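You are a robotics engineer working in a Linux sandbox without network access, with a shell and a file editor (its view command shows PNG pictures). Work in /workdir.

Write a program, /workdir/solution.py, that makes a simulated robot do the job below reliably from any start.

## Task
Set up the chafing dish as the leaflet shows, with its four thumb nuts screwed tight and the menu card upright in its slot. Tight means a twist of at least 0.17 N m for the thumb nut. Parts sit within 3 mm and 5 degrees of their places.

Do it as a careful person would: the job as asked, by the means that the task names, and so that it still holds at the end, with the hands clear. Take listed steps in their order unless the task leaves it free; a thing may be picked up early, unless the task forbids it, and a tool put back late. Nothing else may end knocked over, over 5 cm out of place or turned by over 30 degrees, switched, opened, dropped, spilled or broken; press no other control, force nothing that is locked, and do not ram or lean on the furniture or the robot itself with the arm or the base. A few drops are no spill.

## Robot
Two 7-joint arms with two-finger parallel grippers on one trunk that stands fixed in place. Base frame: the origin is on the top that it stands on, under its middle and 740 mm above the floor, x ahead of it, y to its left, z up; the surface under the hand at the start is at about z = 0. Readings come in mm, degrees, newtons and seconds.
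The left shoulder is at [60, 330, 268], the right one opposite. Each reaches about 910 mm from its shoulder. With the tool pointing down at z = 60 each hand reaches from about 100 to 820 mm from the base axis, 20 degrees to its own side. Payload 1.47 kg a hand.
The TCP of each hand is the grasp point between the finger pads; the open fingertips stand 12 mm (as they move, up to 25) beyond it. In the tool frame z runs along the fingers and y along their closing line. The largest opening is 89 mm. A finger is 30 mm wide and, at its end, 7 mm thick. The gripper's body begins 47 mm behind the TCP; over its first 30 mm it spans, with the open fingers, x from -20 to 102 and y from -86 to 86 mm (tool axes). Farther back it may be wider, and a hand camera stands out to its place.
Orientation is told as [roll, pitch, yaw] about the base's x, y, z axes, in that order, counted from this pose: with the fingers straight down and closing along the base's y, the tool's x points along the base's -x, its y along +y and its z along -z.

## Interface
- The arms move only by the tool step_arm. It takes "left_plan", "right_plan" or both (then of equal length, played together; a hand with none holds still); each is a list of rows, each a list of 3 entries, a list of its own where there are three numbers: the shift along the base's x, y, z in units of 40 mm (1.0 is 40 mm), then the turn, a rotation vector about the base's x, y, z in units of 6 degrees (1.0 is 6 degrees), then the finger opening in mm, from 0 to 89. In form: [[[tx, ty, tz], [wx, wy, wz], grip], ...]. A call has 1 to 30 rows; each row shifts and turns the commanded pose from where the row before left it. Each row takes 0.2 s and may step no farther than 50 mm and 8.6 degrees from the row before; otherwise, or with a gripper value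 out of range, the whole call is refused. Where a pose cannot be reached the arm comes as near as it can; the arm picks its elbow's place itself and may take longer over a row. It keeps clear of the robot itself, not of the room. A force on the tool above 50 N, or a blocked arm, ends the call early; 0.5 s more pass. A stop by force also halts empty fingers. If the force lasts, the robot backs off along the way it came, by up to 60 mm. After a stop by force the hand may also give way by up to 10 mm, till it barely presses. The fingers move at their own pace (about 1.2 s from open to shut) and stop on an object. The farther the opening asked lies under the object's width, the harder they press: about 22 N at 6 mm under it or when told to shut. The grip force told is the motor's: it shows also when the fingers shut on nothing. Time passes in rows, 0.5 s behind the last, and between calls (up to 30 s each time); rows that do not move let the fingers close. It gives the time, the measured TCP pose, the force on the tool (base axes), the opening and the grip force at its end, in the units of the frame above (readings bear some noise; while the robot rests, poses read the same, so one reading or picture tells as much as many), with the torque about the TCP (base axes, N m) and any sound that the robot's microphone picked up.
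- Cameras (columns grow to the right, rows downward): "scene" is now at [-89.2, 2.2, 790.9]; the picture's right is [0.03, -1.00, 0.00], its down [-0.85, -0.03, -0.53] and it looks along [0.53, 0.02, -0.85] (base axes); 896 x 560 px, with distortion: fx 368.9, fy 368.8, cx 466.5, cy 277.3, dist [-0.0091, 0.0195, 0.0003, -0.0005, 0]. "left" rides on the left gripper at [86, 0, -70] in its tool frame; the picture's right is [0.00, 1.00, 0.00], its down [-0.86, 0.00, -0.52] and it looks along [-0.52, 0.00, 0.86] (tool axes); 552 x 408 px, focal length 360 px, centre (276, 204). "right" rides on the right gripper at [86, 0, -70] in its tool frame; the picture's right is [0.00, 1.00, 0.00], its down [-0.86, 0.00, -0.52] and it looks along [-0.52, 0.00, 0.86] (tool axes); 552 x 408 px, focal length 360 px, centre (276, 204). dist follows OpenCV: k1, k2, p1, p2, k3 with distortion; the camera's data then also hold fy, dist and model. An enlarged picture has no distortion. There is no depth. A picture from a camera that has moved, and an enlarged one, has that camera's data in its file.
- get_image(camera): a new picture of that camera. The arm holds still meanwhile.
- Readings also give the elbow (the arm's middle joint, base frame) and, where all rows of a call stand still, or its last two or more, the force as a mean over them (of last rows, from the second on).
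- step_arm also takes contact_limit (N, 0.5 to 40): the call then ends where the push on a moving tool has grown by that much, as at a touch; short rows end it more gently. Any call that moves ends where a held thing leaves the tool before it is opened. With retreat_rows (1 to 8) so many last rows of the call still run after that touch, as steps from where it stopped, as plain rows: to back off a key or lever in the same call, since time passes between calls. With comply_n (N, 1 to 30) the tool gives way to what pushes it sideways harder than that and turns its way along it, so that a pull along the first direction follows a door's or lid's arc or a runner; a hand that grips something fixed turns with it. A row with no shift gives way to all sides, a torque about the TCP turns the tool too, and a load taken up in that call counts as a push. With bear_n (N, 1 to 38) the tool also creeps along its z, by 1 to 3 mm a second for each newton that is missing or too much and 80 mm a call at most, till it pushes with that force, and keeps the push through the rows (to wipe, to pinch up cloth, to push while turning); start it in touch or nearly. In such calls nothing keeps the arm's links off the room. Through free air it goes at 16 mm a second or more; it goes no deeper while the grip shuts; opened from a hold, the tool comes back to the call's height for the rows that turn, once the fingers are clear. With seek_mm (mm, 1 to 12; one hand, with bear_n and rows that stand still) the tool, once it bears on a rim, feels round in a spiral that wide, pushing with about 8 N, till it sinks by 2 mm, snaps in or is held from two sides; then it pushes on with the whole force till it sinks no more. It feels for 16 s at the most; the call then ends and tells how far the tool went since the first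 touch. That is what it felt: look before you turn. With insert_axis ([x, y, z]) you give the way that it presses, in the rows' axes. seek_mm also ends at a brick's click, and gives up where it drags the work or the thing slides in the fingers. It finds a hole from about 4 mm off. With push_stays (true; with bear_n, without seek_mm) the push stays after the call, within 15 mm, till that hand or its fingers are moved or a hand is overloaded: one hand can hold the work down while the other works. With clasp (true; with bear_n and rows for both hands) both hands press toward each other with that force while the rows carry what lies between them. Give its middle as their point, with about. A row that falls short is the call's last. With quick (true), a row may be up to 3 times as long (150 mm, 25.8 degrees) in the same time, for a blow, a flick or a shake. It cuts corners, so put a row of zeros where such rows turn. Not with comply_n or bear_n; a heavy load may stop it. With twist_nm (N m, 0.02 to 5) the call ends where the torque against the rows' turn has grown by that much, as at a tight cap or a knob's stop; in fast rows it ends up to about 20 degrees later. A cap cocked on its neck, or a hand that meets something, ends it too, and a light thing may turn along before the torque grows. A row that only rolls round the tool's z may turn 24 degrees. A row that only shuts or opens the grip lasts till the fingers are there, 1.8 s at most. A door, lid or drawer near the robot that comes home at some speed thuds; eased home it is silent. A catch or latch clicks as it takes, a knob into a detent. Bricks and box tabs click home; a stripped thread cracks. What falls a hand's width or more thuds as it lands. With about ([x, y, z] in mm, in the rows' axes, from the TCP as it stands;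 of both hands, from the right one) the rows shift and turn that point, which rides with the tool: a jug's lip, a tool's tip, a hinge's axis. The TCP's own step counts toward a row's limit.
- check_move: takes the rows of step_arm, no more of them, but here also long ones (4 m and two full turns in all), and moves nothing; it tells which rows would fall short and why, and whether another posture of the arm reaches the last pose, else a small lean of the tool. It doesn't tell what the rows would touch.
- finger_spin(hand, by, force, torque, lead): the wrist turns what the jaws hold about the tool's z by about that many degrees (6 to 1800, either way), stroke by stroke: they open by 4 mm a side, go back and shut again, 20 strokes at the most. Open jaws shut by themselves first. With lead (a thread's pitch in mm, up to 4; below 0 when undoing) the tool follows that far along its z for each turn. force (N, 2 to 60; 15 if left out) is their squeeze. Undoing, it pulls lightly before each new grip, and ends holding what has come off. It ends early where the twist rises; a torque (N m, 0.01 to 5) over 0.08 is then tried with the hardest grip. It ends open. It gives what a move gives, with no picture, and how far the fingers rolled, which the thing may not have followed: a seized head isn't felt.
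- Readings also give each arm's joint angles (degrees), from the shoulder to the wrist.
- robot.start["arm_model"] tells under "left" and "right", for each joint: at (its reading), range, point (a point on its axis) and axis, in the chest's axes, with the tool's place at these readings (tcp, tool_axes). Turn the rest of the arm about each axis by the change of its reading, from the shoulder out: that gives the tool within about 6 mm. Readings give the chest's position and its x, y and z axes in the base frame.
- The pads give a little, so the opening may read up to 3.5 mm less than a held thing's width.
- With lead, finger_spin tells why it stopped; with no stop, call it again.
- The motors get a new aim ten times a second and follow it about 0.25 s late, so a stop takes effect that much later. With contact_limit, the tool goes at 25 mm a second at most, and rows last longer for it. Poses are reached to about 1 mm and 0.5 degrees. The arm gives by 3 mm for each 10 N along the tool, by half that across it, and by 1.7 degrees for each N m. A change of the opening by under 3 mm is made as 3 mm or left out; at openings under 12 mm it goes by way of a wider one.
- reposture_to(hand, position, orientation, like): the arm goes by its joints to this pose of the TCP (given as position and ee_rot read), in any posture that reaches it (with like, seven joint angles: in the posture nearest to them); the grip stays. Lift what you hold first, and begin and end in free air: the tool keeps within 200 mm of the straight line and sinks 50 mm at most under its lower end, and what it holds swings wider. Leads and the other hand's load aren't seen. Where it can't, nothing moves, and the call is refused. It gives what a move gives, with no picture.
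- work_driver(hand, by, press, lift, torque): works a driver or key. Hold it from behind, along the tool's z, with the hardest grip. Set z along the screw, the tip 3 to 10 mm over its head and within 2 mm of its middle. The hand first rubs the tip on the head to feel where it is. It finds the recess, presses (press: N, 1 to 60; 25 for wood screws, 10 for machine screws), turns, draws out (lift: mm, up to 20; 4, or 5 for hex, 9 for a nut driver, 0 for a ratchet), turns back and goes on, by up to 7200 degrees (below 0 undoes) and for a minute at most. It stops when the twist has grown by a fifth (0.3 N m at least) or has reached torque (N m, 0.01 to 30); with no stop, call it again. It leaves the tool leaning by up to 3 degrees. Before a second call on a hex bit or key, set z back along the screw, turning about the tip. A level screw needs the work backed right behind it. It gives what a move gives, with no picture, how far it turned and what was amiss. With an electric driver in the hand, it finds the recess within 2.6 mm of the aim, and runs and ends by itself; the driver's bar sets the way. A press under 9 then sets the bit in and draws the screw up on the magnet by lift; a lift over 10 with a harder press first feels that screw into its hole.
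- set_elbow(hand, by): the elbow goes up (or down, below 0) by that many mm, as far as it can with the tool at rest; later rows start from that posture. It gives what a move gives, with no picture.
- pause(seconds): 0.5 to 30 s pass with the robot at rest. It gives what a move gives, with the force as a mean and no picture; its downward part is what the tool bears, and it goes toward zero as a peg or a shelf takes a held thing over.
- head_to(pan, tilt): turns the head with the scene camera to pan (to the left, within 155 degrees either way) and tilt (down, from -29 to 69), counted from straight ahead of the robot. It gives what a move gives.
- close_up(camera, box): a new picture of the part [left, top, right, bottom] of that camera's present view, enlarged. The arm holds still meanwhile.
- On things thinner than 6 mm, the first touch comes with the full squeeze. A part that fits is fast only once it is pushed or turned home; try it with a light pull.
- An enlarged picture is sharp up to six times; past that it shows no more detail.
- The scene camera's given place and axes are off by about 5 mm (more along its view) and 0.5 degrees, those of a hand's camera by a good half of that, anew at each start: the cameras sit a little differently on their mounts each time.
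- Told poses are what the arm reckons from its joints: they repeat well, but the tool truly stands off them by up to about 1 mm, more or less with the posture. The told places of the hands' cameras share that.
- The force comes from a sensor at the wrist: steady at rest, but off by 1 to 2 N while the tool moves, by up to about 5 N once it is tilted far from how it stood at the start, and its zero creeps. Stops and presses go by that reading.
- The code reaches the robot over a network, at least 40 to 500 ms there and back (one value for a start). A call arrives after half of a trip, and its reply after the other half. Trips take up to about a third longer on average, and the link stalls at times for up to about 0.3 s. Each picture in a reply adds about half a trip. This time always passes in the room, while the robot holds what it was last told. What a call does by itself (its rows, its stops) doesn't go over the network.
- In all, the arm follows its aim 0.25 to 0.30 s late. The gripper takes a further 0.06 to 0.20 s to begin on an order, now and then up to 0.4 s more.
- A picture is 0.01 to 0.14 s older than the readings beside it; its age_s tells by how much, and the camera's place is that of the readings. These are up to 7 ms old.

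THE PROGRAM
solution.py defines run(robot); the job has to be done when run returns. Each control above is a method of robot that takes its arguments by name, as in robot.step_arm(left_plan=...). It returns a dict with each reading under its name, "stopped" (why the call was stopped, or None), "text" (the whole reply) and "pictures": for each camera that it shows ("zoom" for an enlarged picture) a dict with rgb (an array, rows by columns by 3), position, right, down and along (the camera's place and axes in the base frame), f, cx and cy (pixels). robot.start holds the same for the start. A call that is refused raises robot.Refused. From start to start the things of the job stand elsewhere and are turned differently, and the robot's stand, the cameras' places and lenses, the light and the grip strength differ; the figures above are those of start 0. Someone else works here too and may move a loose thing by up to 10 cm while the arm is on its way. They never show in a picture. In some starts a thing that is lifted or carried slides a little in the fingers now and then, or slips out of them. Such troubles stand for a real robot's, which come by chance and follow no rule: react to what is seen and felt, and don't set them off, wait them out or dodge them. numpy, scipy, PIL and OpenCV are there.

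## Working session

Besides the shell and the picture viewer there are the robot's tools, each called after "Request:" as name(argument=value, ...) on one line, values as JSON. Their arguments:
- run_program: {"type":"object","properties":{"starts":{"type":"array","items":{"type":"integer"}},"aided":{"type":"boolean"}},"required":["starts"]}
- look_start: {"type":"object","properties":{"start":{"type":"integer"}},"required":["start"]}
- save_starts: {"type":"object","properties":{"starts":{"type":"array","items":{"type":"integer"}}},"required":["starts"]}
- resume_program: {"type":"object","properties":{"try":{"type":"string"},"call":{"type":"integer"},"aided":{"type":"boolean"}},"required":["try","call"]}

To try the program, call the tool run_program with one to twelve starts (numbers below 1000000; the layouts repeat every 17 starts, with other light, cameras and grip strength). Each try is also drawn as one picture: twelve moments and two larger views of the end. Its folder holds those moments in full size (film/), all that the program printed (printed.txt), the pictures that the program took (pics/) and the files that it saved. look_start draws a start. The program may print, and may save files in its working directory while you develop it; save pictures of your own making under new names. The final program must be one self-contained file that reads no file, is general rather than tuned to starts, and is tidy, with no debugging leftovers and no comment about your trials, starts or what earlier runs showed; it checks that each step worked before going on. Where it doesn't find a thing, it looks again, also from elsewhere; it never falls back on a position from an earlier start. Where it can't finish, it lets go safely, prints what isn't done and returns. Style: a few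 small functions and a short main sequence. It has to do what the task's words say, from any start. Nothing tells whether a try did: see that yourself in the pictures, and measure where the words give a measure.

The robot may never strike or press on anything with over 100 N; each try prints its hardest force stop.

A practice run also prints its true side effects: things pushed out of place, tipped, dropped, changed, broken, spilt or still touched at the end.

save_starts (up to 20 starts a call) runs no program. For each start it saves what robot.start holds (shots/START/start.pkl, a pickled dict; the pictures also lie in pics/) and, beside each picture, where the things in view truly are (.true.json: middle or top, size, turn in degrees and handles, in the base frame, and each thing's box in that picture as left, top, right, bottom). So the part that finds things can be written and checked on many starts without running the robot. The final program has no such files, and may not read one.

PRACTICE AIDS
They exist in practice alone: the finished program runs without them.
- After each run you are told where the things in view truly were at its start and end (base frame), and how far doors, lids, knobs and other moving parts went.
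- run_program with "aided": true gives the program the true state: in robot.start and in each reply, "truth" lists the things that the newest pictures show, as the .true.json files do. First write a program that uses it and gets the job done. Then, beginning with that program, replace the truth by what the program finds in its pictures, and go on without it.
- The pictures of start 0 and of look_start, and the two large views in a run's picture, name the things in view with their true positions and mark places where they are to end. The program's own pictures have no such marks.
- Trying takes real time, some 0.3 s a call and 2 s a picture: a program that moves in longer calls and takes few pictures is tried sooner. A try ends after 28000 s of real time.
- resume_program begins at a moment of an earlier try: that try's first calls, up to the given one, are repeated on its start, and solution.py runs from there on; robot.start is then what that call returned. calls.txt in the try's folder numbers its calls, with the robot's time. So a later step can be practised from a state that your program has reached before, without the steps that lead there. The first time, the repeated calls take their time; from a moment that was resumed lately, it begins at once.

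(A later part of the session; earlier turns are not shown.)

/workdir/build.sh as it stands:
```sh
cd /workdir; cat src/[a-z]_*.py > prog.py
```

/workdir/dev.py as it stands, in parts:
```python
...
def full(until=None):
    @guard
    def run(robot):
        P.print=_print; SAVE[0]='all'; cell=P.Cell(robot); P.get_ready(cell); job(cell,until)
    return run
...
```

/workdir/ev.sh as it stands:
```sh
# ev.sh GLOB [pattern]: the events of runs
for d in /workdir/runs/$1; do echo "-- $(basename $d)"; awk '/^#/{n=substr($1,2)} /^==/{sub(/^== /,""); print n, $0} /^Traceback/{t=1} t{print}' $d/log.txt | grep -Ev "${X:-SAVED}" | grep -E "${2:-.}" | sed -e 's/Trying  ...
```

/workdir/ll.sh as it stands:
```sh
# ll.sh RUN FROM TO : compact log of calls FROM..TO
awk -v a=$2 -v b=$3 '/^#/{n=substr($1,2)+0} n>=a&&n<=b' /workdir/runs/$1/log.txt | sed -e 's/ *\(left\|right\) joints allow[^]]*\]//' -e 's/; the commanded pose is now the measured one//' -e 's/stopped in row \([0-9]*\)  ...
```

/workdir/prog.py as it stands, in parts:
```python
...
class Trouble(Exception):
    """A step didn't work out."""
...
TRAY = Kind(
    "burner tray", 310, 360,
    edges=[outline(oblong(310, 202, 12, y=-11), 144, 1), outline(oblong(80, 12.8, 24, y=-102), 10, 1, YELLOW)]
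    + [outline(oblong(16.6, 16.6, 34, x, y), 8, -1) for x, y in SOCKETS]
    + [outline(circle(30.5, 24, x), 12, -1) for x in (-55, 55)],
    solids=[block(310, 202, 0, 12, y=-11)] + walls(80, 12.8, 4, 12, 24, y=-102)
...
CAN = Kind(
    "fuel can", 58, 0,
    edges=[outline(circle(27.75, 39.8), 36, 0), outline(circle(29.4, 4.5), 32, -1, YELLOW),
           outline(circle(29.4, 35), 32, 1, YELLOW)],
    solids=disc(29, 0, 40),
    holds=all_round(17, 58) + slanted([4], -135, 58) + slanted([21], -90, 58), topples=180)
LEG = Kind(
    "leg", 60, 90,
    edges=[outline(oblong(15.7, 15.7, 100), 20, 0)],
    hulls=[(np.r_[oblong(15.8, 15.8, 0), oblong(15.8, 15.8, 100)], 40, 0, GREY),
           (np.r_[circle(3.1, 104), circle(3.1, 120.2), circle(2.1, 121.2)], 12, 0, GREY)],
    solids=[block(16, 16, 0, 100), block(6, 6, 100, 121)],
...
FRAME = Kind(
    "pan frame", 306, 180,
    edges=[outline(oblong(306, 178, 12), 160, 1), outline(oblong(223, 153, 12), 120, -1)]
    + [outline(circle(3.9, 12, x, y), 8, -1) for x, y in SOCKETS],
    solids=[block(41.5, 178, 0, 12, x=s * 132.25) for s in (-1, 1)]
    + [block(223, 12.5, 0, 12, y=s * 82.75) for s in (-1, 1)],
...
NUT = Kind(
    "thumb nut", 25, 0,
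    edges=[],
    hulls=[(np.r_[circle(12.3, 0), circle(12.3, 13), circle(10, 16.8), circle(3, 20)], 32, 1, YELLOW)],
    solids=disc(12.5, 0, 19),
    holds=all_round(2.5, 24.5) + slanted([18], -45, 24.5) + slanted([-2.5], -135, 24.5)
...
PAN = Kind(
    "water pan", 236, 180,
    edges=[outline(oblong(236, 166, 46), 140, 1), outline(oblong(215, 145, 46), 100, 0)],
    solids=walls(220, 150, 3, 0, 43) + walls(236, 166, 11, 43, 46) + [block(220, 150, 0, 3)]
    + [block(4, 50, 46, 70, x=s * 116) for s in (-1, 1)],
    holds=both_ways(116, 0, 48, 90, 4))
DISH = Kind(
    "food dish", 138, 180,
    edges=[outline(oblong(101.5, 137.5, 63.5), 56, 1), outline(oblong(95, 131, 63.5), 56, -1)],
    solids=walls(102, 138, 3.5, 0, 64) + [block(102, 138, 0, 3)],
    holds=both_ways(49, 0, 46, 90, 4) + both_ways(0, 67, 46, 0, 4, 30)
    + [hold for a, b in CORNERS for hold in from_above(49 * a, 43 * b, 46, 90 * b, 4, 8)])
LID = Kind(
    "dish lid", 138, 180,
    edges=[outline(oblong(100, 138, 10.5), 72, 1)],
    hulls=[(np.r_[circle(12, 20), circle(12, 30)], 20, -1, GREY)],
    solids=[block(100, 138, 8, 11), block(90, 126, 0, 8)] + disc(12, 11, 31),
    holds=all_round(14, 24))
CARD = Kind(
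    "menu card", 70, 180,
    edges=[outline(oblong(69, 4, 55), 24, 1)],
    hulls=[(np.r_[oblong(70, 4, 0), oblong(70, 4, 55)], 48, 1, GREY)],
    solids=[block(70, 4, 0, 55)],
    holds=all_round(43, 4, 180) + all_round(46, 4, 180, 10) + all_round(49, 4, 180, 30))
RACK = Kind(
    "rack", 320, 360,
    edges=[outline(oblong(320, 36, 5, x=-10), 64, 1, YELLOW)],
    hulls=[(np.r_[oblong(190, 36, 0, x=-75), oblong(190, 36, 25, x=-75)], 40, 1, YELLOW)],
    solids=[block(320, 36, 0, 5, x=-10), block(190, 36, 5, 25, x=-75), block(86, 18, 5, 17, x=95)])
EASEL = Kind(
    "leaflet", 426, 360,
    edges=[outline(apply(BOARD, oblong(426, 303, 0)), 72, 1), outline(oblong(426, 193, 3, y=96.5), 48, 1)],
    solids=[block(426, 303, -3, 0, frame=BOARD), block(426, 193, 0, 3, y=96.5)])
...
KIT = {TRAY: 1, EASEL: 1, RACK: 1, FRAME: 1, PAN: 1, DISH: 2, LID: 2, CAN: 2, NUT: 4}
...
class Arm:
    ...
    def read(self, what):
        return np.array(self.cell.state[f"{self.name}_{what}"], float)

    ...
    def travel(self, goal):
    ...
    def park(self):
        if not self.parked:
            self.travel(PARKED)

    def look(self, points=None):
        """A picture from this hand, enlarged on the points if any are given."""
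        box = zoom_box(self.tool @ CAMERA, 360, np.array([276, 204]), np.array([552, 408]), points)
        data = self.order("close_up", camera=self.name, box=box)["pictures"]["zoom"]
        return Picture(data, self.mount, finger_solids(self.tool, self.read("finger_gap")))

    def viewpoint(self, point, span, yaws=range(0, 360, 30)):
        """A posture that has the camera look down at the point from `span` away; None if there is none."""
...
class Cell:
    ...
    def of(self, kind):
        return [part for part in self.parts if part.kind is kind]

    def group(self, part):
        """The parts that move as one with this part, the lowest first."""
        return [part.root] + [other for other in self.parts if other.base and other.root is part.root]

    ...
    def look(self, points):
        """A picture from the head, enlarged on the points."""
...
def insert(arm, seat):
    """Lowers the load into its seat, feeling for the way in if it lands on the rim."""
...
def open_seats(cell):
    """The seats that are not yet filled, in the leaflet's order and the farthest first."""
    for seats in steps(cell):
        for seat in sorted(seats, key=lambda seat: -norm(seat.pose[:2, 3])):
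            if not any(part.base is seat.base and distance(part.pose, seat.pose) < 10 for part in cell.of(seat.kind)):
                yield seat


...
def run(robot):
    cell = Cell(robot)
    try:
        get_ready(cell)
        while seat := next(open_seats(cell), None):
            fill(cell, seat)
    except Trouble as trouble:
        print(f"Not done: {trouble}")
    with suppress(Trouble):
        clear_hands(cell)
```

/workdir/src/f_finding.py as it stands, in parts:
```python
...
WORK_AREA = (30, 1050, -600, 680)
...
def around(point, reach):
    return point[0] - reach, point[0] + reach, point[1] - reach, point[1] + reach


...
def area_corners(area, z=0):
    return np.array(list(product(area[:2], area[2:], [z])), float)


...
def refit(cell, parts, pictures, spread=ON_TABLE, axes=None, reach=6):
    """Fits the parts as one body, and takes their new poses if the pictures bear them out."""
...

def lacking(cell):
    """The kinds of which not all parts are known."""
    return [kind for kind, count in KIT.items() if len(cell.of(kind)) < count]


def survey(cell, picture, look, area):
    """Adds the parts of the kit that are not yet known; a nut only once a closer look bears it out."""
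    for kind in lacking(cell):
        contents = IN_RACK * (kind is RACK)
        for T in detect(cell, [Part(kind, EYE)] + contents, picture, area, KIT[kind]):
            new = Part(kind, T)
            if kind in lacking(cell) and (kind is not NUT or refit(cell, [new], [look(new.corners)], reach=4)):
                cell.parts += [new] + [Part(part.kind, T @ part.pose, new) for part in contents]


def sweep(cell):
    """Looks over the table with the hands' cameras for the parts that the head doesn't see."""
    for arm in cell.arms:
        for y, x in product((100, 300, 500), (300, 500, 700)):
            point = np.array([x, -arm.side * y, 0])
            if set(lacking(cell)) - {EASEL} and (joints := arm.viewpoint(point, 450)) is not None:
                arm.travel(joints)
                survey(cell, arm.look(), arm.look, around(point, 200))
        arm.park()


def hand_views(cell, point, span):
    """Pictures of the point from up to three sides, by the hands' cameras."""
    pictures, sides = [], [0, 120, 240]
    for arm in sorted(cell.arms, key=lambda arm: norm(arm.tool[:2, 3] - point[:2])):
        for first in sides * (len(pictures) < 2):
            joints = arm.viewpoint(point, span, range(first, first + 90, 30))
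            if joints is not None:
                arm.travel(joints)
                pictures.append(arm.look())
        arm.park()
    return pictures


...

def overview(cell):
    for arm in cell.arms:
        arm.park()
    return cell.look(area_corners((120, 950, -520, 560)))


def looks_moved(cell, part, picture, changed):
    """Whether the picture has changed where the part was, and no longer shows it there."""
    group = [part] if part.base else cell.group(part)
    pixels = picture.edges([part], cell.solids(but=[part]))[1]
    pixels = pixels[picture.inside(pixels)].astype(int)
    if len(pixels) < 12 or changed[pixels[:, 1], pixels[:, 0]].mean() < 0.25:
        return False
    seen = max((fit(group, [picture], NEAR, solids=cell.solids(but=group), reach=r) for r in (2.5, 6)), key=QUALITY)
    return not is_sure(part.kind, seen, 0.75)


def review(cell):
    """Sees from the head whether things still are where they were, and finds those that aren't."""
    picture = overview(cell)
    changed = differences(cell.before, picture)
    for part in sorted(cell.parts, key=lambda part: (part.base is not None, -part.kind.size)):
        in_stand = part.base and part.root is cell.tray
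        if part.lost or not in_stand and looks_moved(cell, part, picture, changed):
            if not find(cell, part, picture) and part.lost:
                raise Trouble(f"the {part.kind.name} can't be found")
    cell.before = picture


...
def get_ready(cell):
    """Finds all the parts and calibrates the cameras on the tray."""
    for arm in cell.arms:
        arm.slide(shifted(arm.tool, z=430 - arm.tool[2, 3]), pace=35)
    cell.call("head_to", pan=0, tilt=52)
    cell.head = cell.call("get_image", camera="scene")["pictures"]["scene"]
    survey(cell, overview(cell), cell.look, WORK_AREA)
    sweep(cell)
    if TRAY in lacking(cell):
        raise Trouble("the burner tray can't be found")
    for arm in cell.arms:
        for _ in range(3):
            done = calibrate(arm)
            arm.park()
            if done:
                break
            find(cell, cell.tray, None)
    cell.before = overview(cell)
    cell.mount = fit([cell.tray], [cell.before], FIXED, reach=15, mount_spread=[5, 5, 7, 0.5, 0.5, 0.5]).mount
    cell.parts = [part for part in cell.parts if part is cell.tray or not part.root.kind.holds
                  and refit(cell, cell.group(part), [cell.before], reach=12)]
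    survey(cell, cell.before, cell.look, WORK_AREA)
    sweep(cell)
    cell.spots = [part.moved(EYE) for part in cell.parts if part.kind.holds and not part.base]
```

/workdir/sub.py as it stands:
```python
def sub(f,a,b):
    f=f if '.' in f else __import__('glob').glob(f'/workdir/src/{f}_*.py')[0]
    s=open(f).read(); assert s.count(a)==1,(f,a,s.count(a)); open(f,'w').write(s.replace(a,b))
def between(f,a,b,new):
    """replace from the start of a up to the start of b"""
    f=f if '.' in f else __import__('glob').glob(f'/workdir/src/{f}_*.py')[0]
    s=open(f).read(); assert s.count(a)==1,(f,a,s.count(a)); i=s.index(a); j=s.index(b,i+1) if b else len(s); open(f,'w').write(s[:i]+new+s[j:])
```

```bash
cd /workdir && cat > /tmp/e.py <<'EOF'
from sub import *
between('f','def lacking(','def survey','''def lacking(cell, kinds=KIT):
    """Those of the kinds of which not all parts are known."""
    return [kind for kind in kinds if len(cell.of(kind)) < KIT.get(kind, 0)]


''')
between('f','def sweep(','def hand_views','''def overview(cell):
    for arm in cell.arms:
        arm.park()
    return cell.look(area_corners((120, 950, -520, 560)))


def complete(cell, kinds):
    """Sees that all parts of these kinds are known, looking from the head and then, if need be, from the hands."""
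    if lacking(cell, kinds):
        survey(cell, overview(cell), cell.look, WORK_AREA)
    for arm in cell.arms:
        for y, x in product((100, 300, 500), (300, 500, 700)):
            point = np.array([x, -arm.side * y, 0])
            if lacking(cell, kinds) and (joints := arm.viewpoint(point, 450)) is not None:
                arm.travel(joints)
                survey(cell, arm.look(), arm.look, around(point, 200))
        arm.park()
    for kind in lacking(cell, kinds):
        raise Trouble(f"a {kind.name} can't be found")


''')
s=open('src/f_finding.py').read()
a='''def overview(cell):
    for arm in cell.arms:
        arm.park()
    return cell.look(area_corners((120, 950, -520, 560)))


'''
i=s.rindex(a); s=s[:i]+s[i+len(a):]; open('src/f_finding.py','w').write(s)
between('f','''    survey(cell, overview(cell), cell.look, WORK_AREA)
    sweep(cell)''','    for arm in cell.arms:\n        for _','''    complete(cell, [TRAY])
''')
between('f','    cell.parts = [part for part in cell.parts if part is cell.tray','    cell.spots','''    cell.parts = [part for part in cell.parts if part.root.kind is RACK or part.kind in (TRAY, EASEL)]
    for root in cell.of(RACK) + cell.of(EASEL):
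        refit(cell, cell.group(root), [cell.before], reach=12)
    complete(cell, [kind for kind in KIT if kind not in (EASEL, NUT)])
''')
sub('f','''                raise Trouble(f"the {part.kind.name} can't be found")
    cell.before''','''                if part.kind is not NUT:
                    raise Trouble(f"the {part.kind.name} can't be found")
                cell.parts.remove(part)
    cell.before''')
sub('i','''            review(cell)
''','''            review(cell)
            complete(cell, [seat.kind])
''')
sub('i','''        print(f"Not done: {trouble}")
''','''        print(f"Giving up: {trouble}")
        left = [seat.kind for seat in open_seats(cell)] if cell.spots else [CAN, LEG, FRAME, NUT, PAN, DISH, LID, CARD]
        print("Not in place:", ", ".join(kind.name for kind in left))
''')
EOF
python /tmp/e.py; sh build.sh; cat > solution.py <<'EOF'
import sys; sys.path.insert(0,'/workdir')
import dev
run=dev.full()
EOF
cat runs/024_start13/solution.py; python -c "import dev"
```

```text
import sys; sys.path.insert(0,'/workdir')
import dev
dev.DROP.update(can=1,leg=.6)
run=dev.full(dev.P.FRAME)
```

Request:
run_program(starts=[40,35,41,47], aided=true)

```text
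start 40: the program ran to its end; ended at 732 s after 400 calls; force stops 0; side effects: none; picture: runs/025_start40/film.png
truly, at the start (base frame, mm): burner tray middle [539.0, -94.0, 17.0], turned 133.0 degrees; square leg middle [750.0, -101.0, 66.0], turned 126.0 degrees; square leg middle [720.0, -60.0, 66.0], turned 126.0 degrees; square leg middle [691.0, -20.0, 66.0], turned 126.0 degrees; square leg middle [661.0, 20.0, 66.0], turned 126.0 degrees; fuel can middle [421.0, 266.0, 21.0], turned 160.0 degrees; fuel can middle [350.0, 326.0, 21.0], turned 116.0 degrees; pan frame middle [870.0, -260.0, 6.0], turned 133.0 degrees; water pan middle [695.0, -374.0, 35.0], turned 136.0 degrees; food dish middle [291.0, 8.0, 32.0], turned -141.0 degrees; dish lid middle [384.0, 120.0, 16.0], turned -141.0 degrees; food dish middle [122.0, 78.0, 32.0], turned -135.0 degrees; dish lid middle [224.0, 260.0, 16.0], turned -156.0 degrees; menu card middle [605.0, 97.0, 33.0], turned 126.0 degrees; thumb nut middle [547.0, 185.0, 10.0], turned 153.0 degrees; thumb nut middle [511.0, 230.0, 10.0], turned 117.0 degrees
truly, at the end (base frame, mm): burner tray middle [539.0, -94.0, 17.0], turned 133.0 degrees; square leg middle [393.0, -43.0, 73.0], turned -137.0 degrees; square leg middle [480.0, 39.0, 73.0], turned 44.0 degrees; square leg middle [668.0, -159.0, 73.0], turned 133.0 degrees; square leg middle [580.0, -241.0, 73.0], turned 43.0 degrees; fuel can middle [568.0, -141.0, 33.0], turned -171.0 degrees; fuel can middle [494.0, -61.0, 33.0], turned 132.0 degrees; pan frame middle [517.0, -158.0, 42.0], turned 137.0 degrees; water pan middle [698.0, -377.0, 35.0], turned 134.0 degrees; food dish middle [291.0, 8.0, 32.0], turned -141.0 degrees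; dish lid middle [384.0, 120.0, 16.0], turned -141.0 degrees; food dish middle [122.0, 78.0, 32.0], turned -135.0 degrees; dish lid middle [224.0, 260.0, 16.0], turned -156.0 degrees; menu card middle [605.0, 97.0, 33.0], turned 126.0 degrees; thumb nut middle [547.0, 185.0, 10.0], turned 153.0 degrees; thumb nut middle [511.0, 230.0, 10.0], turned 117.0 degrees
FAILED the pan frame couldn't be seated

start 35: the program ran to its end; ended at 1389 s after 602 calls; force stops 0; side effects: none; picture: runs/025_start35/film.png
truly, at the start (base frame, mm): burner tray middle [567.0, 108.0, 17.0], turned 88.0 degrees; square leg middle [734.0, -37.0, 66.0], turned 95.0 degrees; square leg middle [730.0, 13.0, 66.0], turned 95.0 degrees; square leg middle [726.0, 63.0, 66.0], turned 95.0 degrees; square leg middle [722.0, 113.0, 66.0], turned 95.0 degrees; fuel can middle [759.0, 442.0, 21.0], turned 99.0 degrees; fuel can middle [719.0, 533.0, 21.0], turned 85.0 degrees; pan frame middle [691.0, -251.0, 6.0], turned 90.0 degrees; water pan middle [481.0, -203.0, 35.0], turned 89.0 degrees; food dish middle [474.0, 360.0, 32.0], turned -167.0 degrees; dish lid middle [606.0, 357.0, 16.0], turned -180.0 degrees; food dish middle [416.0, 528.0, 32.0], turned -175.0 degrees; dish lid middle [587.0, 541.0, 16.0], turned -169.0 degrees; menu card middle [714.0, 208.0, 33.0], turned 95.0 degrees; thumb nut middle [761.0, 310.0, 10.0], turned 80.0 degrees; thumb nut middle [686.0, 419.0, 10.0], turned 79.0 degrees
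truly, at the end (base frame, mm): burner tray middle [567.0, 108.0, 17.0], turned 88.0 degrees; square leg middle [500.0, 247.0, 73.0], turned 87.0 degrees; square leg middle [492.0, -27.0, 73.0], turned 176.0 degrees; square leg middle [612.0, -30.0, 73.0], turned 87.0 degrees; square leg middle [619.0, 244.0, 73.0], turned 87.0 degrees; fuel can middle [555.0, 54.0, 33.0], turned 97.0 degrees; fuel can middle [558.0, 164.0, 33.0], turned 98.0 degrees; pan frame middle [556.0, 108.0, 118.0], turned 89.0 degrees; water pan middle [556.0, 108.0, 116.0], turned 88.0 degrees; food dish middle [555.0, 55.0, 117.0], turned -90.0 degrees; dish lid middle [556.0, 56.0, 157.0], turned 90.0 degrees; food dish middle [558.0, 161.0, 117.0], turned 90.0 degrees; dish lid middle [556.0, 162.0, 157.0], turned 89.0 degrees; menu card middle [714.0, 208.0, 33.0], turned 95.0 degrees; thumb nut middle [500.0, 247.0, 134.0], turned 102.0 degrees; thumb nut middle [619.0, 244.0, 134.0], turned 38.0 degrees
FAILED the menu card couldn't be seated

start 41: the program ran to its end; ended at 1665 s after 562 calls; force stops 0; side effects: none; picture: runs/025_start41/film.png
truly, at the start (base frame, mm): burner tray middle [531.0, -95.0, 17.0], turned 136.0 degrees; square leg middle [772.0, -41.0, 66.0], turned 135.0 degrees; square leg middle [737.0, -5.0, 66.0], turned 135.0 degrees; square leg middle [702.0, 30.0, 66.0], turned 135.0 degrees; square leg middle [667.0, 66.0, 66.0], turned 135.0 degrees; fuel can middle [403.0, 254.0, 21.0], turned 138.0 degrees; fuel can middle [341.0, 304.0, 21.0], turned 129.0 degrees; pan frame middle [874.0, -317.0, 6.0], turned 137.0 degrees; water pan middle [697.0, -437.0, 35.0], turned 133.0 degrees; food dish middle [284.0,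 10.0, 32.0], turned -138.0 degrees; dish lid middle [392.0, 113.0, 16.0], turned -133.0 degrees; food dish middle [114.0, 79.0, 32.0], turned -138.0 degrees; dish lid middle [231.0, 222.0, 16.0], turned -144.0 degrees; menu card middle [600.0, 133.0, 33.0], turned 135.0 degrees; thumb nut middle [538.0, 104.0, 10.0], turned 156.0 degrees; thumb nut middle [536.0, 198.0, 10.0], turned 154.0 degrees
truly, at the end (base frame, mm): burner tray middle [531.0, -95.0, 17.0], turned 136.0 degrees; square leg middle [382.0, -52.0, 73.0], turned 45.0 degrees; square leg middle [664.0, -154.0, 73.0], turned 135.0 degrees; square leg middle [581.0, -241.0, 72.0], turned 136.0 degrees; square leg middle [465.0, 35.0, 73.0], turned 136.0 degrees; fuel can middle [564.0, -142.0, 33.0], turned 17.0 degrees; fuel can middle [483.0, -66.0, 33.0], turned 25.0 degrees; pan frame middle [523.0, -103.0, 118.0], turned 136.0 degrees; water pan middle [524.0, -106.0, 116.0], turned 136.0 degrees; food dish middle [560.0, -140.0, 117.0], turned 136.0 degrees; dish lid middle [392.0, 113.0, 16.0], turned -133.0 degrees; food dish middle [483.0, -70.0, 117.0], turned -44.0 degrees; dish lid middle [567.0, -134.0, 161.0], turned 133.0 degrees; menu card middle [600.0, 133.0, 33.0], turned 135.0 degrees; thumb nut middle [581.0, -242.0, 134.0], turned 89.0 degrees; thumb nut middle [465.0, 35.0, 134.0], turned 123.0 degrees
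FAILED the dish lid couldn't be seated

start 47: the program ran to its end; ended at 2032 s after 906 calls; force stops 0; side effects: none; picture: runs/025_start47/film.png
truly, at the start (base frame, mm): burner tray middle [551.0, 93.0, 17.0], turned 84.0 degrees; square leg middle [711.0, -41.0, 66.0], turned 89.0 degrees; square leg middle [713.0, 9.0, 66.0], turned 89.0 degrees; square leg middle [714.0, 59.0, 66.0], turned 89.0 degrees; square leg middle [715.0, 109.0, 66.0], turned 89.0 degrees; fuel can middle [733.0, 432.0, 21.0], turned 87.0 degrees; pan frame middle [675.0, -245.0, 6.0], turned 90.0 degrees; water pan middle [467.0, -260.0, 35.0], turned 93.0 degrees; food dish middle [458.0, 351.0, 32.0], turned -175.0 degrees; dish lid middle [597.0, 359.0, 16.0], turned -171.0 degrees; food dish middle [353.0, 524.0, 32.0], turned 157.0 degrees; dish lid middle [605.0, 551.0, 16.0], turned -166.0 degrees; menu card middle [718.0, 204.0, 33.0], turned 89.0 degrees; thumb nut middle [756.0, 310.0, 10.0], turned 96.0 degrees; thumb nut middle [769.0, 371.0, 10.0], turned 101.0 degrees; thumb nut middle [696.0, 317.0, 10.0], turned 95.0 degrees
truly, at the end (base frame, mm): burner tray middle [551.0, 93.0, 17.0], turned 84.0 degrees; square leg middle [466.0, -36.0, 73.0], turned 82.0 degrees; square leg middle [495.0, 236.0, 73.0], turned 84.0 degrees; square leg middle [615.0, 224.0, 73.0], turned 83.0 degrees; fuel can middle [546.0, 148.0, 33.0], turned 96.0 degrees; pan frame middle [540.0, 94.0, 118.0], turned 84.0 degrees; water pan middle [541.0, 96.0, 116.0], turned 84.0 degrees; food dish middle [548.0, 147.0, 117.0], turned -95.0 degrees; dish lid middle [537.0, 42.0, 157.0], turned 84.0 degrees; food dish middle [536.0, 42.0, 117.0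], turned 83.0 degrees; dish lid middle [549.0, 148.0, 157.0], turned 85.0 degrees; menu card middle [718.0, 203.0, 33.0], turned 89.0 degrees; thumb nut middle [495.0, 236.0, 134.0], turned 35.0 degrees; thumb nut middle [466.0, -36.0, 134.0], turned 8.0 degrees; thumb nut middle [615.0, 224.0, 134.0], turned 65.0 degrees; thumb nut middle [585.0, -49.0, 134.0], turned 59.0 degrees
FAILED the menu card couldn't be seated
```

```bash
cd /workdir; X='SAVED|PLAN ' W=230 sh ev.sh '025_start4[01]'
```

```text
-- 025_start40
47 PRINT the fuel can is not where it should be
52 PLACES fuel can lost [421. 266. 20.] [[433 258 10]] truth [((460 257 21) 158 0)]
62 MAKE fuel can [433. 258. 10.] 3 q0.77 [460.4 257.3 22.5] lean1 truth ((460 257 21) 158 0) 16s
89 DONE fuel can call 89 t 157.8
113 DONE fuel can call 113 t 190.1
141 PRINT the leg doesn't go in
155 PRINT the leg doesn't go in
168 PRINT the leg doesn't go in
185 PRINT the leg doesn't go in
198 DONE leg call 198 t 356.8
224 DONE leg call 224 t 390.6
252 DONE leg call 252 t 424.8
279 DONE leg call 279 t 459.7
284 LEANT
286 LEANT
287 LEANT
289 LEANT
298 PRINT the pan frame has slipped
300 PLACES pan frame lost [ 498. -124. 6.] [[624 -230 10] [235 -245 160] [166 -309 10] [586 -588 10]] truth [((517 -158 42) 137 17)]
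310 MAKE pan frame [ 624. -230. 10.] 3 q0.88 [ 517.8 -158.1 41.6] lean17 truth ((517 -158 42) 137 17) 27s
310 PLACES water pan doubted [ 690. -370. 35.] [[624 -230 10] [586 -588 10] [235 -245 160] [166 -309 10]] truth [((698 -377 35) 134 0)]
320 MAKE water pan [ 624. -230. 10.] 3 NONE truth ((698 -377 35) 134 0) 37s
330 MAKE water pan [ 586. -588. 10.] 3 NONE truth ((698 -377 35) 134 0) 38s
340 MAKE water pan [ 235. -245. 160.] 3 q0.54 [ 322.9 -317.8 74.7] lean38 truth ((698 -377 35) 134 0) 35s
343 PRINT reposture_to was refused: it found no way there; nothing moved
345 PLACES water pan doubted [ 690. -370. 35.] [[625 -230 10] [460 -467 130] [242 -251 155] [229 -250 170] [163 -307 10]] truth [((698 -377 35) 134 0)]
355 MAKE water pan [ 625. -230. 10.] 3 NONE truth ((698 -377 35) 134 0) 28s
365 MAKE water pan [ 460. -467. 130.] 3 q0.52 [ 390.1 -395.6 74.6] lean40 truth ((698 -377 35) 134 0) 36s
375 MAKE water pan [ 242. -251. 155.] 3 q0.50 [ 301. -294.6 69.7] lean39 truth ((698 -377 35) 134 0) 35s
385 MAKE water pan [ 229. -250. 170.] 3 NONE truth ((698 -377 35) 134 0) 35s
396 MAKE water pan [ 690. -370. 35.] 3 q1.03 [ 698.1 -376.9 35.7] lean0 truth ((698 -377 35) 134 0) 38s
396 PRINT no pan frame can be brought to its place
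397 PRINT no pan frame can be brought to its place
398 PRINT no pan frame can be brought to its place
399 PRINT no pan frame can be brought to its place
400 PRINT no pan frame can be brought to its place
400 FAILED the pan frame couldn't be seated
-- 025_start41
47 PRINT the fuel can is not where it should be
52 PLACES fuel can lost [403. 254. 20.] [[420 272 10]] truth [((443 286 21) 138 0)]
62 MAKE fuel can [420. 272. 10.] 3 q0.82 [443.3 285.9 21.3] lean1 truth ((443 286 21) 138 0) 17s
88 DONE fuel can call 88 t 173.7
112 DONE fuel can call 112 t 209
141 DONE leg call 141 t 267.4
169 DONE leg call 169 t 307.9
196 DONE leg call 196 t 346.2
224 DONE leg call 224 t 388.4
230 LEANT
232 LEANT
233 LEANT
235 LEANT
238 PRINT the pan frame has slipped
241 PLACES pan frame lost [ 876. -304. 6.] [[857 -302 10]] truth [((873 -299 6) 139 0)]
249 MAKE pan frame [ 857. -302. 10.] 2 q1.01 [ 872.1 -299.2 6.7] lean1 truth ((873 -299 6) 139 0) 23s
253 LEANT
255 LEANT
256 LEANT
258 LEANT
284 DONE pan frame call 284 t 489
313 DONE thumb nut call 313 t 678.1
359 DONE thumb nut call 359 t 900.1
393 DONE thumb nut call 393 t 1119.3
423 DONE thumb nut call 423 t 1308.3
452 DONE water pan call 452 t 1351.5
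481 DONE food dish call 481 t 1395
515 DONE food dish call 515 t 1451.9
545 PRINT the dish lid is not where it should be
547 PLACES dish lid lost [ 568. -137. 156.] [[611 -155 85] [440 -27 135] [223 222 10]] truth [((567 -134 161) 133 3)]
557 MAKE dish lid [ 611. -155. 85.] 3 q0.93 [ 566.7 -133.5 161. ] lean4 truth ((567 -134 161) 133 3) 25s
557 PRINT no dish lid can be brought to its place
558 PRINT no dish lid can be brought to its place
559 PRINT no dish lid can be brought to its place
560 PRINT no dish lid can be brought to its place
561 PRINT no dish lid can be brought to its place
562 PRINT no dish lid can be brought to its place
562 FAILED the dish lid couldn't be seated
```

```bash
cd /workdir && X='SAVED|PLAN ' W=230 sh ev.sh '025_start35';  X='SAVED|PLAN ' W=230 sh ev.sh '025_start47'
```

```text
-- 025_start35
67 DONE fuel can call 67 t 124.9
93 DONE fuel can call 93 t 155.1
119 DONE leg call 119 t 185.7
143 DONE leg call 143 t 214
171 DONE leg call 171 t 244.7
203 DONE leg call 203 t 284.5
234 DONE pan frame call 234 t 321.6
267 DONE thumb nut call 267 t 501.7
300 DONE thumb nut call 300 t 686
339 DONE thumb nut call 339 t 885.7
379 DONE thumb nut call 379 t 1084.8
407 DONE water pan call 407 t 1118.2
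432 DONE food dish call 432 t 1149
460 PRINT the food dish doesn't go in
462 PRINT the food dish can't be set down as it is held
464 PRINT the food dish can't be set down as it is held
466 PRINT the food dish can't be set down as it is held
468 PRINT the food dish can't be set down as it is held
470 PRINT the food dish can't be set down as it is held
471 PRINT the food dish can't be brought into its seat
482 PLACES food dish lost [ 479. -200. 67.] [[498 -207 10] [468 27 115] [609 112 135] [484 369 10]] truth [((498 -202 32) -90 0)]
492 MAKE food dish [ 498. -207. 10.] 3 q0.90 [ 498.6 -201.3 33.5] lean0 truth ((498 -202 32) -90 0) 24s
500 PRINT the food dish is not where it should be
505 PLACES food dish lost [ 497. -200. 32.] [[512 -271 10]] truth [((498 -201 32) -91 0)]
515 MAKE food dish [ 512. -271. 10.] 3 q1.01 [ 498.5 -199.9 33.4] lean0 truth ((498 -201 32) -91 0) 24s
540 DONE food dish call 540 t 1322.5
569 DONE dish lid call 569 t 1350.5
594 DONE dish lid call 594 t 1378.5
596 PRINT the slot's side of the stand can't be reached
597 PRINT the slot's side of the stand can't be reached
598 PRINT the menu card can't be brought to its slot
599 PRINT the menu card can't be brought to its slot
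600 PRINT the menu card can't be brought to its slot
601 PRINT the menu card can't be brought to its slot
602 PRINT the menu card can't be brought to its slot
602 FAILED the menu card couldn't be seated
-- 025_start47
72 DONE fuel can call 72 t 134.5
98 DONE fuel can call 98 t 165.4
126 DONE leg call 126 t 200.4
154 DONE leg call 154 t 235.7
179 DONE leg call 179 t 269.1
204 DONE leg call 204 t 303.5
236 DONE pan frame call 236 t 342.9
267 DONE thumb nut call 267 t 526.1
296 DONE thumb nut call 296 t 706.9
328 DONE thumb nut call 328 t 899.4
369 DONE thumb nut call 369 t 1106.1
399 DONE water pan call 399 t 1144.7
428 PRINT the food dish doesn't go in
441 PRINT the food dish is not where it should be
443 PLACES food dish lost [540. 146. 116.] [[564 106 85] [553 -20 125] [349 541 10]] truth [((541 145 117) 85 0)]
452 MAKE food dish [564. 106. 85.] 3 q0.62 [540.4 144.7 120. ] lean2 truth ((541 145 117) 85 0) 24s
478 PRINT the food dish doesn't go in
495 PRINT the food dish doesn't go in
512 PRINT the food dish doesn't go in
525 PRINT the food dish doesn't go in
538 PRINT the food dish doesn't go in
555 PRINT the food dish doesn't go in
556 PRINT the food dish can't be brought into its seat
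567 PLACES food dish lost [ 467. -261. 53.] [[455 -257 10] [565 109 85]] truth [((495 -256 32) -84 0)]
577 MAKE food dish [ 455. -257. 10.] 3 q0.66 [ 494.8 -256.2 33.9] lean1 truth ((495 -256 32) -84 0) 25s
599 PRINT the food dish doesn't go in
615 PRINT the food dish doesn't go in
629 PRINT the food dish doesn't go in
644 PRINT the food dish doesn't go in
661 PRINT the food dish doesn't go in
675 PRINT the food dish doesn't go in
676 PRINT the food dish can't be brought into its seat
685 PLACES food dish lost [470. 352. 64.] [[464 365 10] [532 -38 115]] truth [((451 377 32) 3 0)]
695 MAKE food dish [464. 365. 10.] 3 q0.67 [449.9 376.4 34.5] lean4 truth ((451 377 32) 3 0) 24s
720 PRINT the food dish doesn't go in
734 DONE food dish call 734 t 1782.9
739 PRINT the food dish is not where it should be
741 PLACES food dish lost [ 494. -257. 32.] [] truth [((495 -256 32) -84 0)]
751 MAKE food dish [ 494. -257. 32.] 3 q0.65 [ 495.2 -256.1 33.8] lean1 truth ((495 -256 32) -84 0) 25s
779 DONE food dish call 779 t 1854.1
796 PRINT the burner tray is not where it should be
805 PRINT the burner tray is not where it should be
823 PRINT the dish lid is not where it should be
825 PLACES dish lid lost [550. 148. 155.] [[613 162 85] [592 552 10]] truth [((550 148 157) 85 0)]
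834 MAKE dish lid [613. 162. 85.] 3 q0.78 [550. 147.4 159.3] lean4 truth ((550 148 157) 85 0) 19s
857 DONE dish lid call 857 t 1964.8
882 DONE dish lid call 882 t 1995.4
888 PRINT the left hand was stopped: stopped in row 3 (left hand): the force on the tool changed by as much as was asked; the commanded pose now lies on the row's line as far along as the tool got
897 PRINT the left hand was stopped: stopped in row 3 (left hand): the force on the tool changed by as much as was asked; the commanded pose now lies on the row's line as far along as the tool got
902 PRINT the menu card can't be brought to its slot
903 PRINT the menu card can't be brought to its slot
904 PRINT the menu card can't be brought to its slot
905 PRINT the menu card can't be brought to its slot
906 PRINT the menu card can't be brought to its slot
906 FAILED the menu card couldn't be seated
```

```bash
cd /workdir && W=230 sh ll.sh 025_start47 400 441
```

```text
#400 rep left [26 -16 -45 105 -11 85 0]  -> t1147.5 [441.9 522.3 370.4] [0.3 1.4 -162.9] F [0.1 -0.8 0.6] gap 49.9 0.1
== SAVED dish at call 400
#401 pic scene
== PLAN food dish left 1 (-49.0 0.0 70.6|0.0 0.0 90.0) [-28. -13. 0. 140. 0. 52. 40.] 0.0
#402 rep left [-28 -13 0 140 0 52 40]  -> t1150.5 [399.2 507.1 171.1] [0.1 -0.2 -112.5] F [0.4 -0.5 0.6] gap 49.9 0.0
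#403 l=1x[0 0 0 0 0 0] g70  -> t1151.8 [399.0 507.1 171.1] [0.1 -0.2 -112.6] F [0.2 -0.7 0.8] gap 70.1 0.2
#404 pic left
 fit food dish 1 OK q0.52 n106 (351.7 523.2 0.0|0.0 -0.0 157.5) d [-1.32 -3.06 0. ] [-0. 0. -0.09] err[-1.3 -0.8 0. ] yaw0.5 tilt0
#405 l=4x[ -2. -2.6 -72.5 0.2 0. 0.1] g18  -> t1153.7 [396.7 505.2 98.3] [-0.1 0.2 -112.5] F [0.1 -0.5 0.7] gap 17.9 0.0
#406 pic left
 fit food dish 1 OK q0.45 n63 (351.7 523.3 0.0|0.0 -0.0 157.6) d [0.04 0.05 0. ] [-0. 0. 0.08] err[-1.3 -0.7 0. ] yaw0.6 tilt0
#407 l=2x[ 0.3 -0.6 -27.7 -0.2 -0. 0.1] g18 contact_limit=6  -> t1155.8 [396.8 503.8 70.9] [-0.1 0.3 -112.5] F [0.2 -0.7 0.8] gap 17.9 0.1
#408 l=1x[0 0 0 0 0 0] g0  -> t1157.5 [397.1 504.0 71.4] [-0.3 -0.1 -112.5] F [0.9 -1.0 2.8] gap 3.8 26.3
#409 pic left
 fit food dish 1 OK q0.57 n41 (351.7 523.2 -0.0|-0.0 0.0 157.9) d [-0.07 -0.11 -0.01] [-0. -0.01 0.3 ] err[-1.3 -0.8 -0. ] yaw-0.1 tilt0
#410 l=3x[ 0. 0. 35. 0. 0. 0.] g0 contact_limit=30  -> t1159.8 [397.2 504.1 106.2] [0.0 0.1 -112.5] F [0.2 -0.8 -2.8] gap 3.8 26.6
#411 rep left [-27 -13 0 146 0 47 40]  -> t1161.0 [385.9 497.8 142.8] [0.0 0.1 -112.5] F [0.2 -0.7 -2.6] gap 3.8 26.4
#412 rep left [26 8 0 95 0 78 20]  -> t1163.0 [526.1 102.4 306.3] [0.0 -0.6 173.8] F [-0.1 -0.7 -2.2] gap 3.8 26.3
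#413 rep left [26 11 0 95 0 75 20]  -> t1164.1 [538.8 96.9 282.6] [-0.3 -0.3 173.8] F [-0.1 -0.8 -2.6] gap 3.8 26.7
#414 pic left
 fit water pan 1 OK q0.79 n105 (539.2 93.5 81.0|0.0 0.0 84.8) d [ 0.2 -0.7 0. ] [-0. 0. 0.57] err[-0.8 -0.5 0. ] yaw-0.2 tilt0
#415 pic left
 load food dish OK q0.55 n39 (540.2 151.7 217.9|5.2 -5.3 83.0) d [-3.99 5.83 6.67] [ 5.8 4.36 -0.96] err[-3.3 3.5 6.6] yaw-1.0 tilt2
#416 l=3x[ -0.2 1.2 -43.9 -5.8 -4.6 1.6] g0 contact_limit=8  -> t1167.4 [538.7 98.5 239.5] [5.0 5.1 176.0] F [0.1 -0.8 -2.2] gap 3.8 26.8
#417 pic left
 fit water pan 1 OK q0.76 n132 (539.3 93.5 81.0|0.0 0.0 85.1) d [ 0.02 -0.03 0. ] [-0. -0. 0.21] err[-0.7 -0.5 0. ] yaw0.1 tilt0
#418 pic left
 load food dish OK q0.64 n41 (555.0 145.5 170.8|-11.0 0.3 85.6) d [10.94 -1.17 0.91] [ -1.18 -10.65 0.41] err[2. 4.1 7.2] yaw0.6 tilt9
#419 l=4x[ 1.6 -0.6 -13.8 1.2 10.9 -0.6] g0 contact_limit=8  -> t1169.7 [540.2 98.4 224.8] [4.9 -5.8 174.9] F [0.0 -0.8 -2.6] gap 3.8 26.3
#420 l=1x[-0. -0.1 0. -0. 0. 0.3] g0  -> t1170.6 [539.7 98.3 225.6] [4.6 -5.8 175.5] F [0.1 -0.9 -2.4] gap 3.8 26.4
#421 l=1x[ 0.3 -0.2 0. 0. 0. 0. ] g0  -> t1171.5 [541.0 98.2 225.2] [4.6 -5.8 175.5] F [0.0 -1.1 -2.6] gap 3.8 26.6
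#422 l=1x[-0.4 -0.2 0. 0. 0. 0. ] g0  -> t1172.5 [540.9 98.0 225.2] [4.6 -5.8 175.5] F [0.0 -1.0 -2.5] gap 3.8 25.7
#423 l=1x[-0.4 -0.1 0. 0. 0. 0. ] g0  -> t1173.4 [539.8 97.8 225.1] [4.6 -5.8 175.4] F [0.0 -1.0 -2.5] gap 3.8 26.5
#424 l=26x[ 0. 0. -75.5 0. 0. 0. ] g0 contact_limit=6  -> t1176.4 [540.2 97.6 199.0] [4.1 -6.3 175.5] F [-0.1 -0.7 -1.1] gap 3.8 26.2 STOP12 touch; the commanded pose now lies on the row's line as far along as the tool got
#425 l=17x[ 0. 0. -49.8 0. 0. 0. ] g0 contact_limit=6  -> t1177.8 [540.2 97.4 197.7] [4.1 -6.4 175.6] F [0.1 -0.7 -1.5] gap 3.8 26.2 STOP4 touch; the commanded pose now lies on the row's line as far along as the tool got
#426 l=10x[0 0 0 0 0 0] g0 bear_n=8 seek_mm=3 insert_axis=[0 0 -1]  -> t1183.0 [544.1 95.3 178.9] [-1.9 -13.0 177.1] F [-0.3 -1.1 -0.9] gap 3.8 26.5 the left tool went since the first touch: [3.8 -1.3 -18.0] STOP10 it sank and bea
#427 l=12x[ 0. 0. -35.6 0. 0. 0. ] g0 contact_limit=6  -> t1184.6 [545.5 94.7 174.8] [-1.8 -13.0 176.8] F [1.1 -1.6 -0.9] gap 3.8 25.7 STOP5 touch; the commanded pose now lies on the row's line as far along as the tool got
#428 l=6x[0 0 0 0 0 0] g0  -> t1186.5 [545.3 94.7 174.8] [-1.8 -13.0 176.8] F [1.1 -1.7 -0.8] gap 3.8 25.9
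== PRINT Trying again: the food dish doesn't go in
#429 l=13x[ 0. 0. 99.6 0. 0. 0. ] g0  -> t1189.8 [544.5 94.7 274.3] [-1.4 -12.6 177.3] F [-0.3 -1.2 -2.8] gap 3.8 26.3
#430 rep left [22 14 0 91 6 80 16]  -> t1191.2 [541.6 108.2 281.1] [4.4 -6.0 175.7] F [0.2 -1.2 -2.7] gap 3.8 26.0
#431 pic left
 fit water pan 1 OK q0.82 n68 (538.6 93.8 81.0|0.0 0.0 85.0) d [-0.66 0.3 0. ] [-0. -0. -0.04] err[-1.4 -0.2 0. ] yaw0.0 tilt0
#432 pic left
 load food dish OK q0.63 n43 (545.7 150.1 204.6|-0.5 6.0 85.4) d [ 0.84 -6.74 -7.1 ] [-6.23 -0.08 0.16] err[ 5.7 0.5 -0.6] yaw-1.6 tilt14
#433 l=3x[ -2.9 -11.3 -40.3 6. -0. -0.4] g0 contact_limit=8  -> t1194.2 [538.2 96.7 240.4] [-1.4 -6.4 175.7] F [0.3 -1.0 -2.4] gap 3.8 25.8
#434 pic left
 fit water pan 1 OK q0.88 n65 (538.5 93.3 81.0|0.0 0.0 85.0) d [-0.14 -0.43 0. ] [-0. 0. -0.02] err[-1.5 -0.7 0. ] yaw-0.0 tilt0
#435 pic left
 load food dish OK q0.61 n43 (533.8 146.8 166.2|7.9 0.0 86.2) d [-9.02 0.77 -2.25] [0.77 7.9 1.38] err[ 1.2 0.6 -3.1] yaw0.2 tilt12
#436 l=3x[-2.1 0. -9.9 -0.6 -7.9 -1.2] g0 contact_limit=8  -> t1196.1 [536.4 96.8 230.8] [-1.4 1.5 174.3] F [0.5 -0.3 -2.0] gap 3.8 25.7
#437 l=26x[ 0. 0. -76.2 0. 0. 0. ] g0 contact_limit=6  -> t1202.2 [536.3 96.0 159.5] [-1.8 2.1 174.4] F [0.0 -0.6 -0.7] gap 3.8 26.1 STOP26 touch; the commanded pose now lies on the row's line as far along as the tool got
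#438 l=1x[0 0 0 0 0 0] g13  -> t1203.8 [536.1 97.1 159.5] [-1.7 1.6 174.3] F [0.1 -0.7 1.0] gap 12.8 0.2
#439 l=4x[-0.1 -0.7 25. 0. 0. 0. ] g13  -> t1205.3 [536.4 96.0 184.5] [-1.7 1.7 174.3] F [0.3 -0.5 0.8] gap 12.8 0.0
#440 l=4x[-0.2 -2.2 75. 0. 0. 0. ] g50  -> t1206.8 [535.9 93.8 259.5] [-1.7 1.6 174.3] F [0.2 -0.4 0.5] gap 49.9 0.0
#441 pic left
 fit water pan 1 OK q0.66 n116 (538.1 93.3 81.0|0.0 0.0 84.8) d [-0.36 -0.07 0. ] [-0. -0. -0.17] err[-0.9 -0.7 0. ] yaw-0.2 tilt0
 fit food dish 1 OK q0.58 n104 (540.0 145.7 84.4|0.1 -0.1 84.9) d [-2.88 -0.36 0.35] [0.07 0.06 0.09] err[-1. 0.7 -0.6] yaw-0.1 tilt0
== PRINT Trying again: the food dish is not where it should be
```

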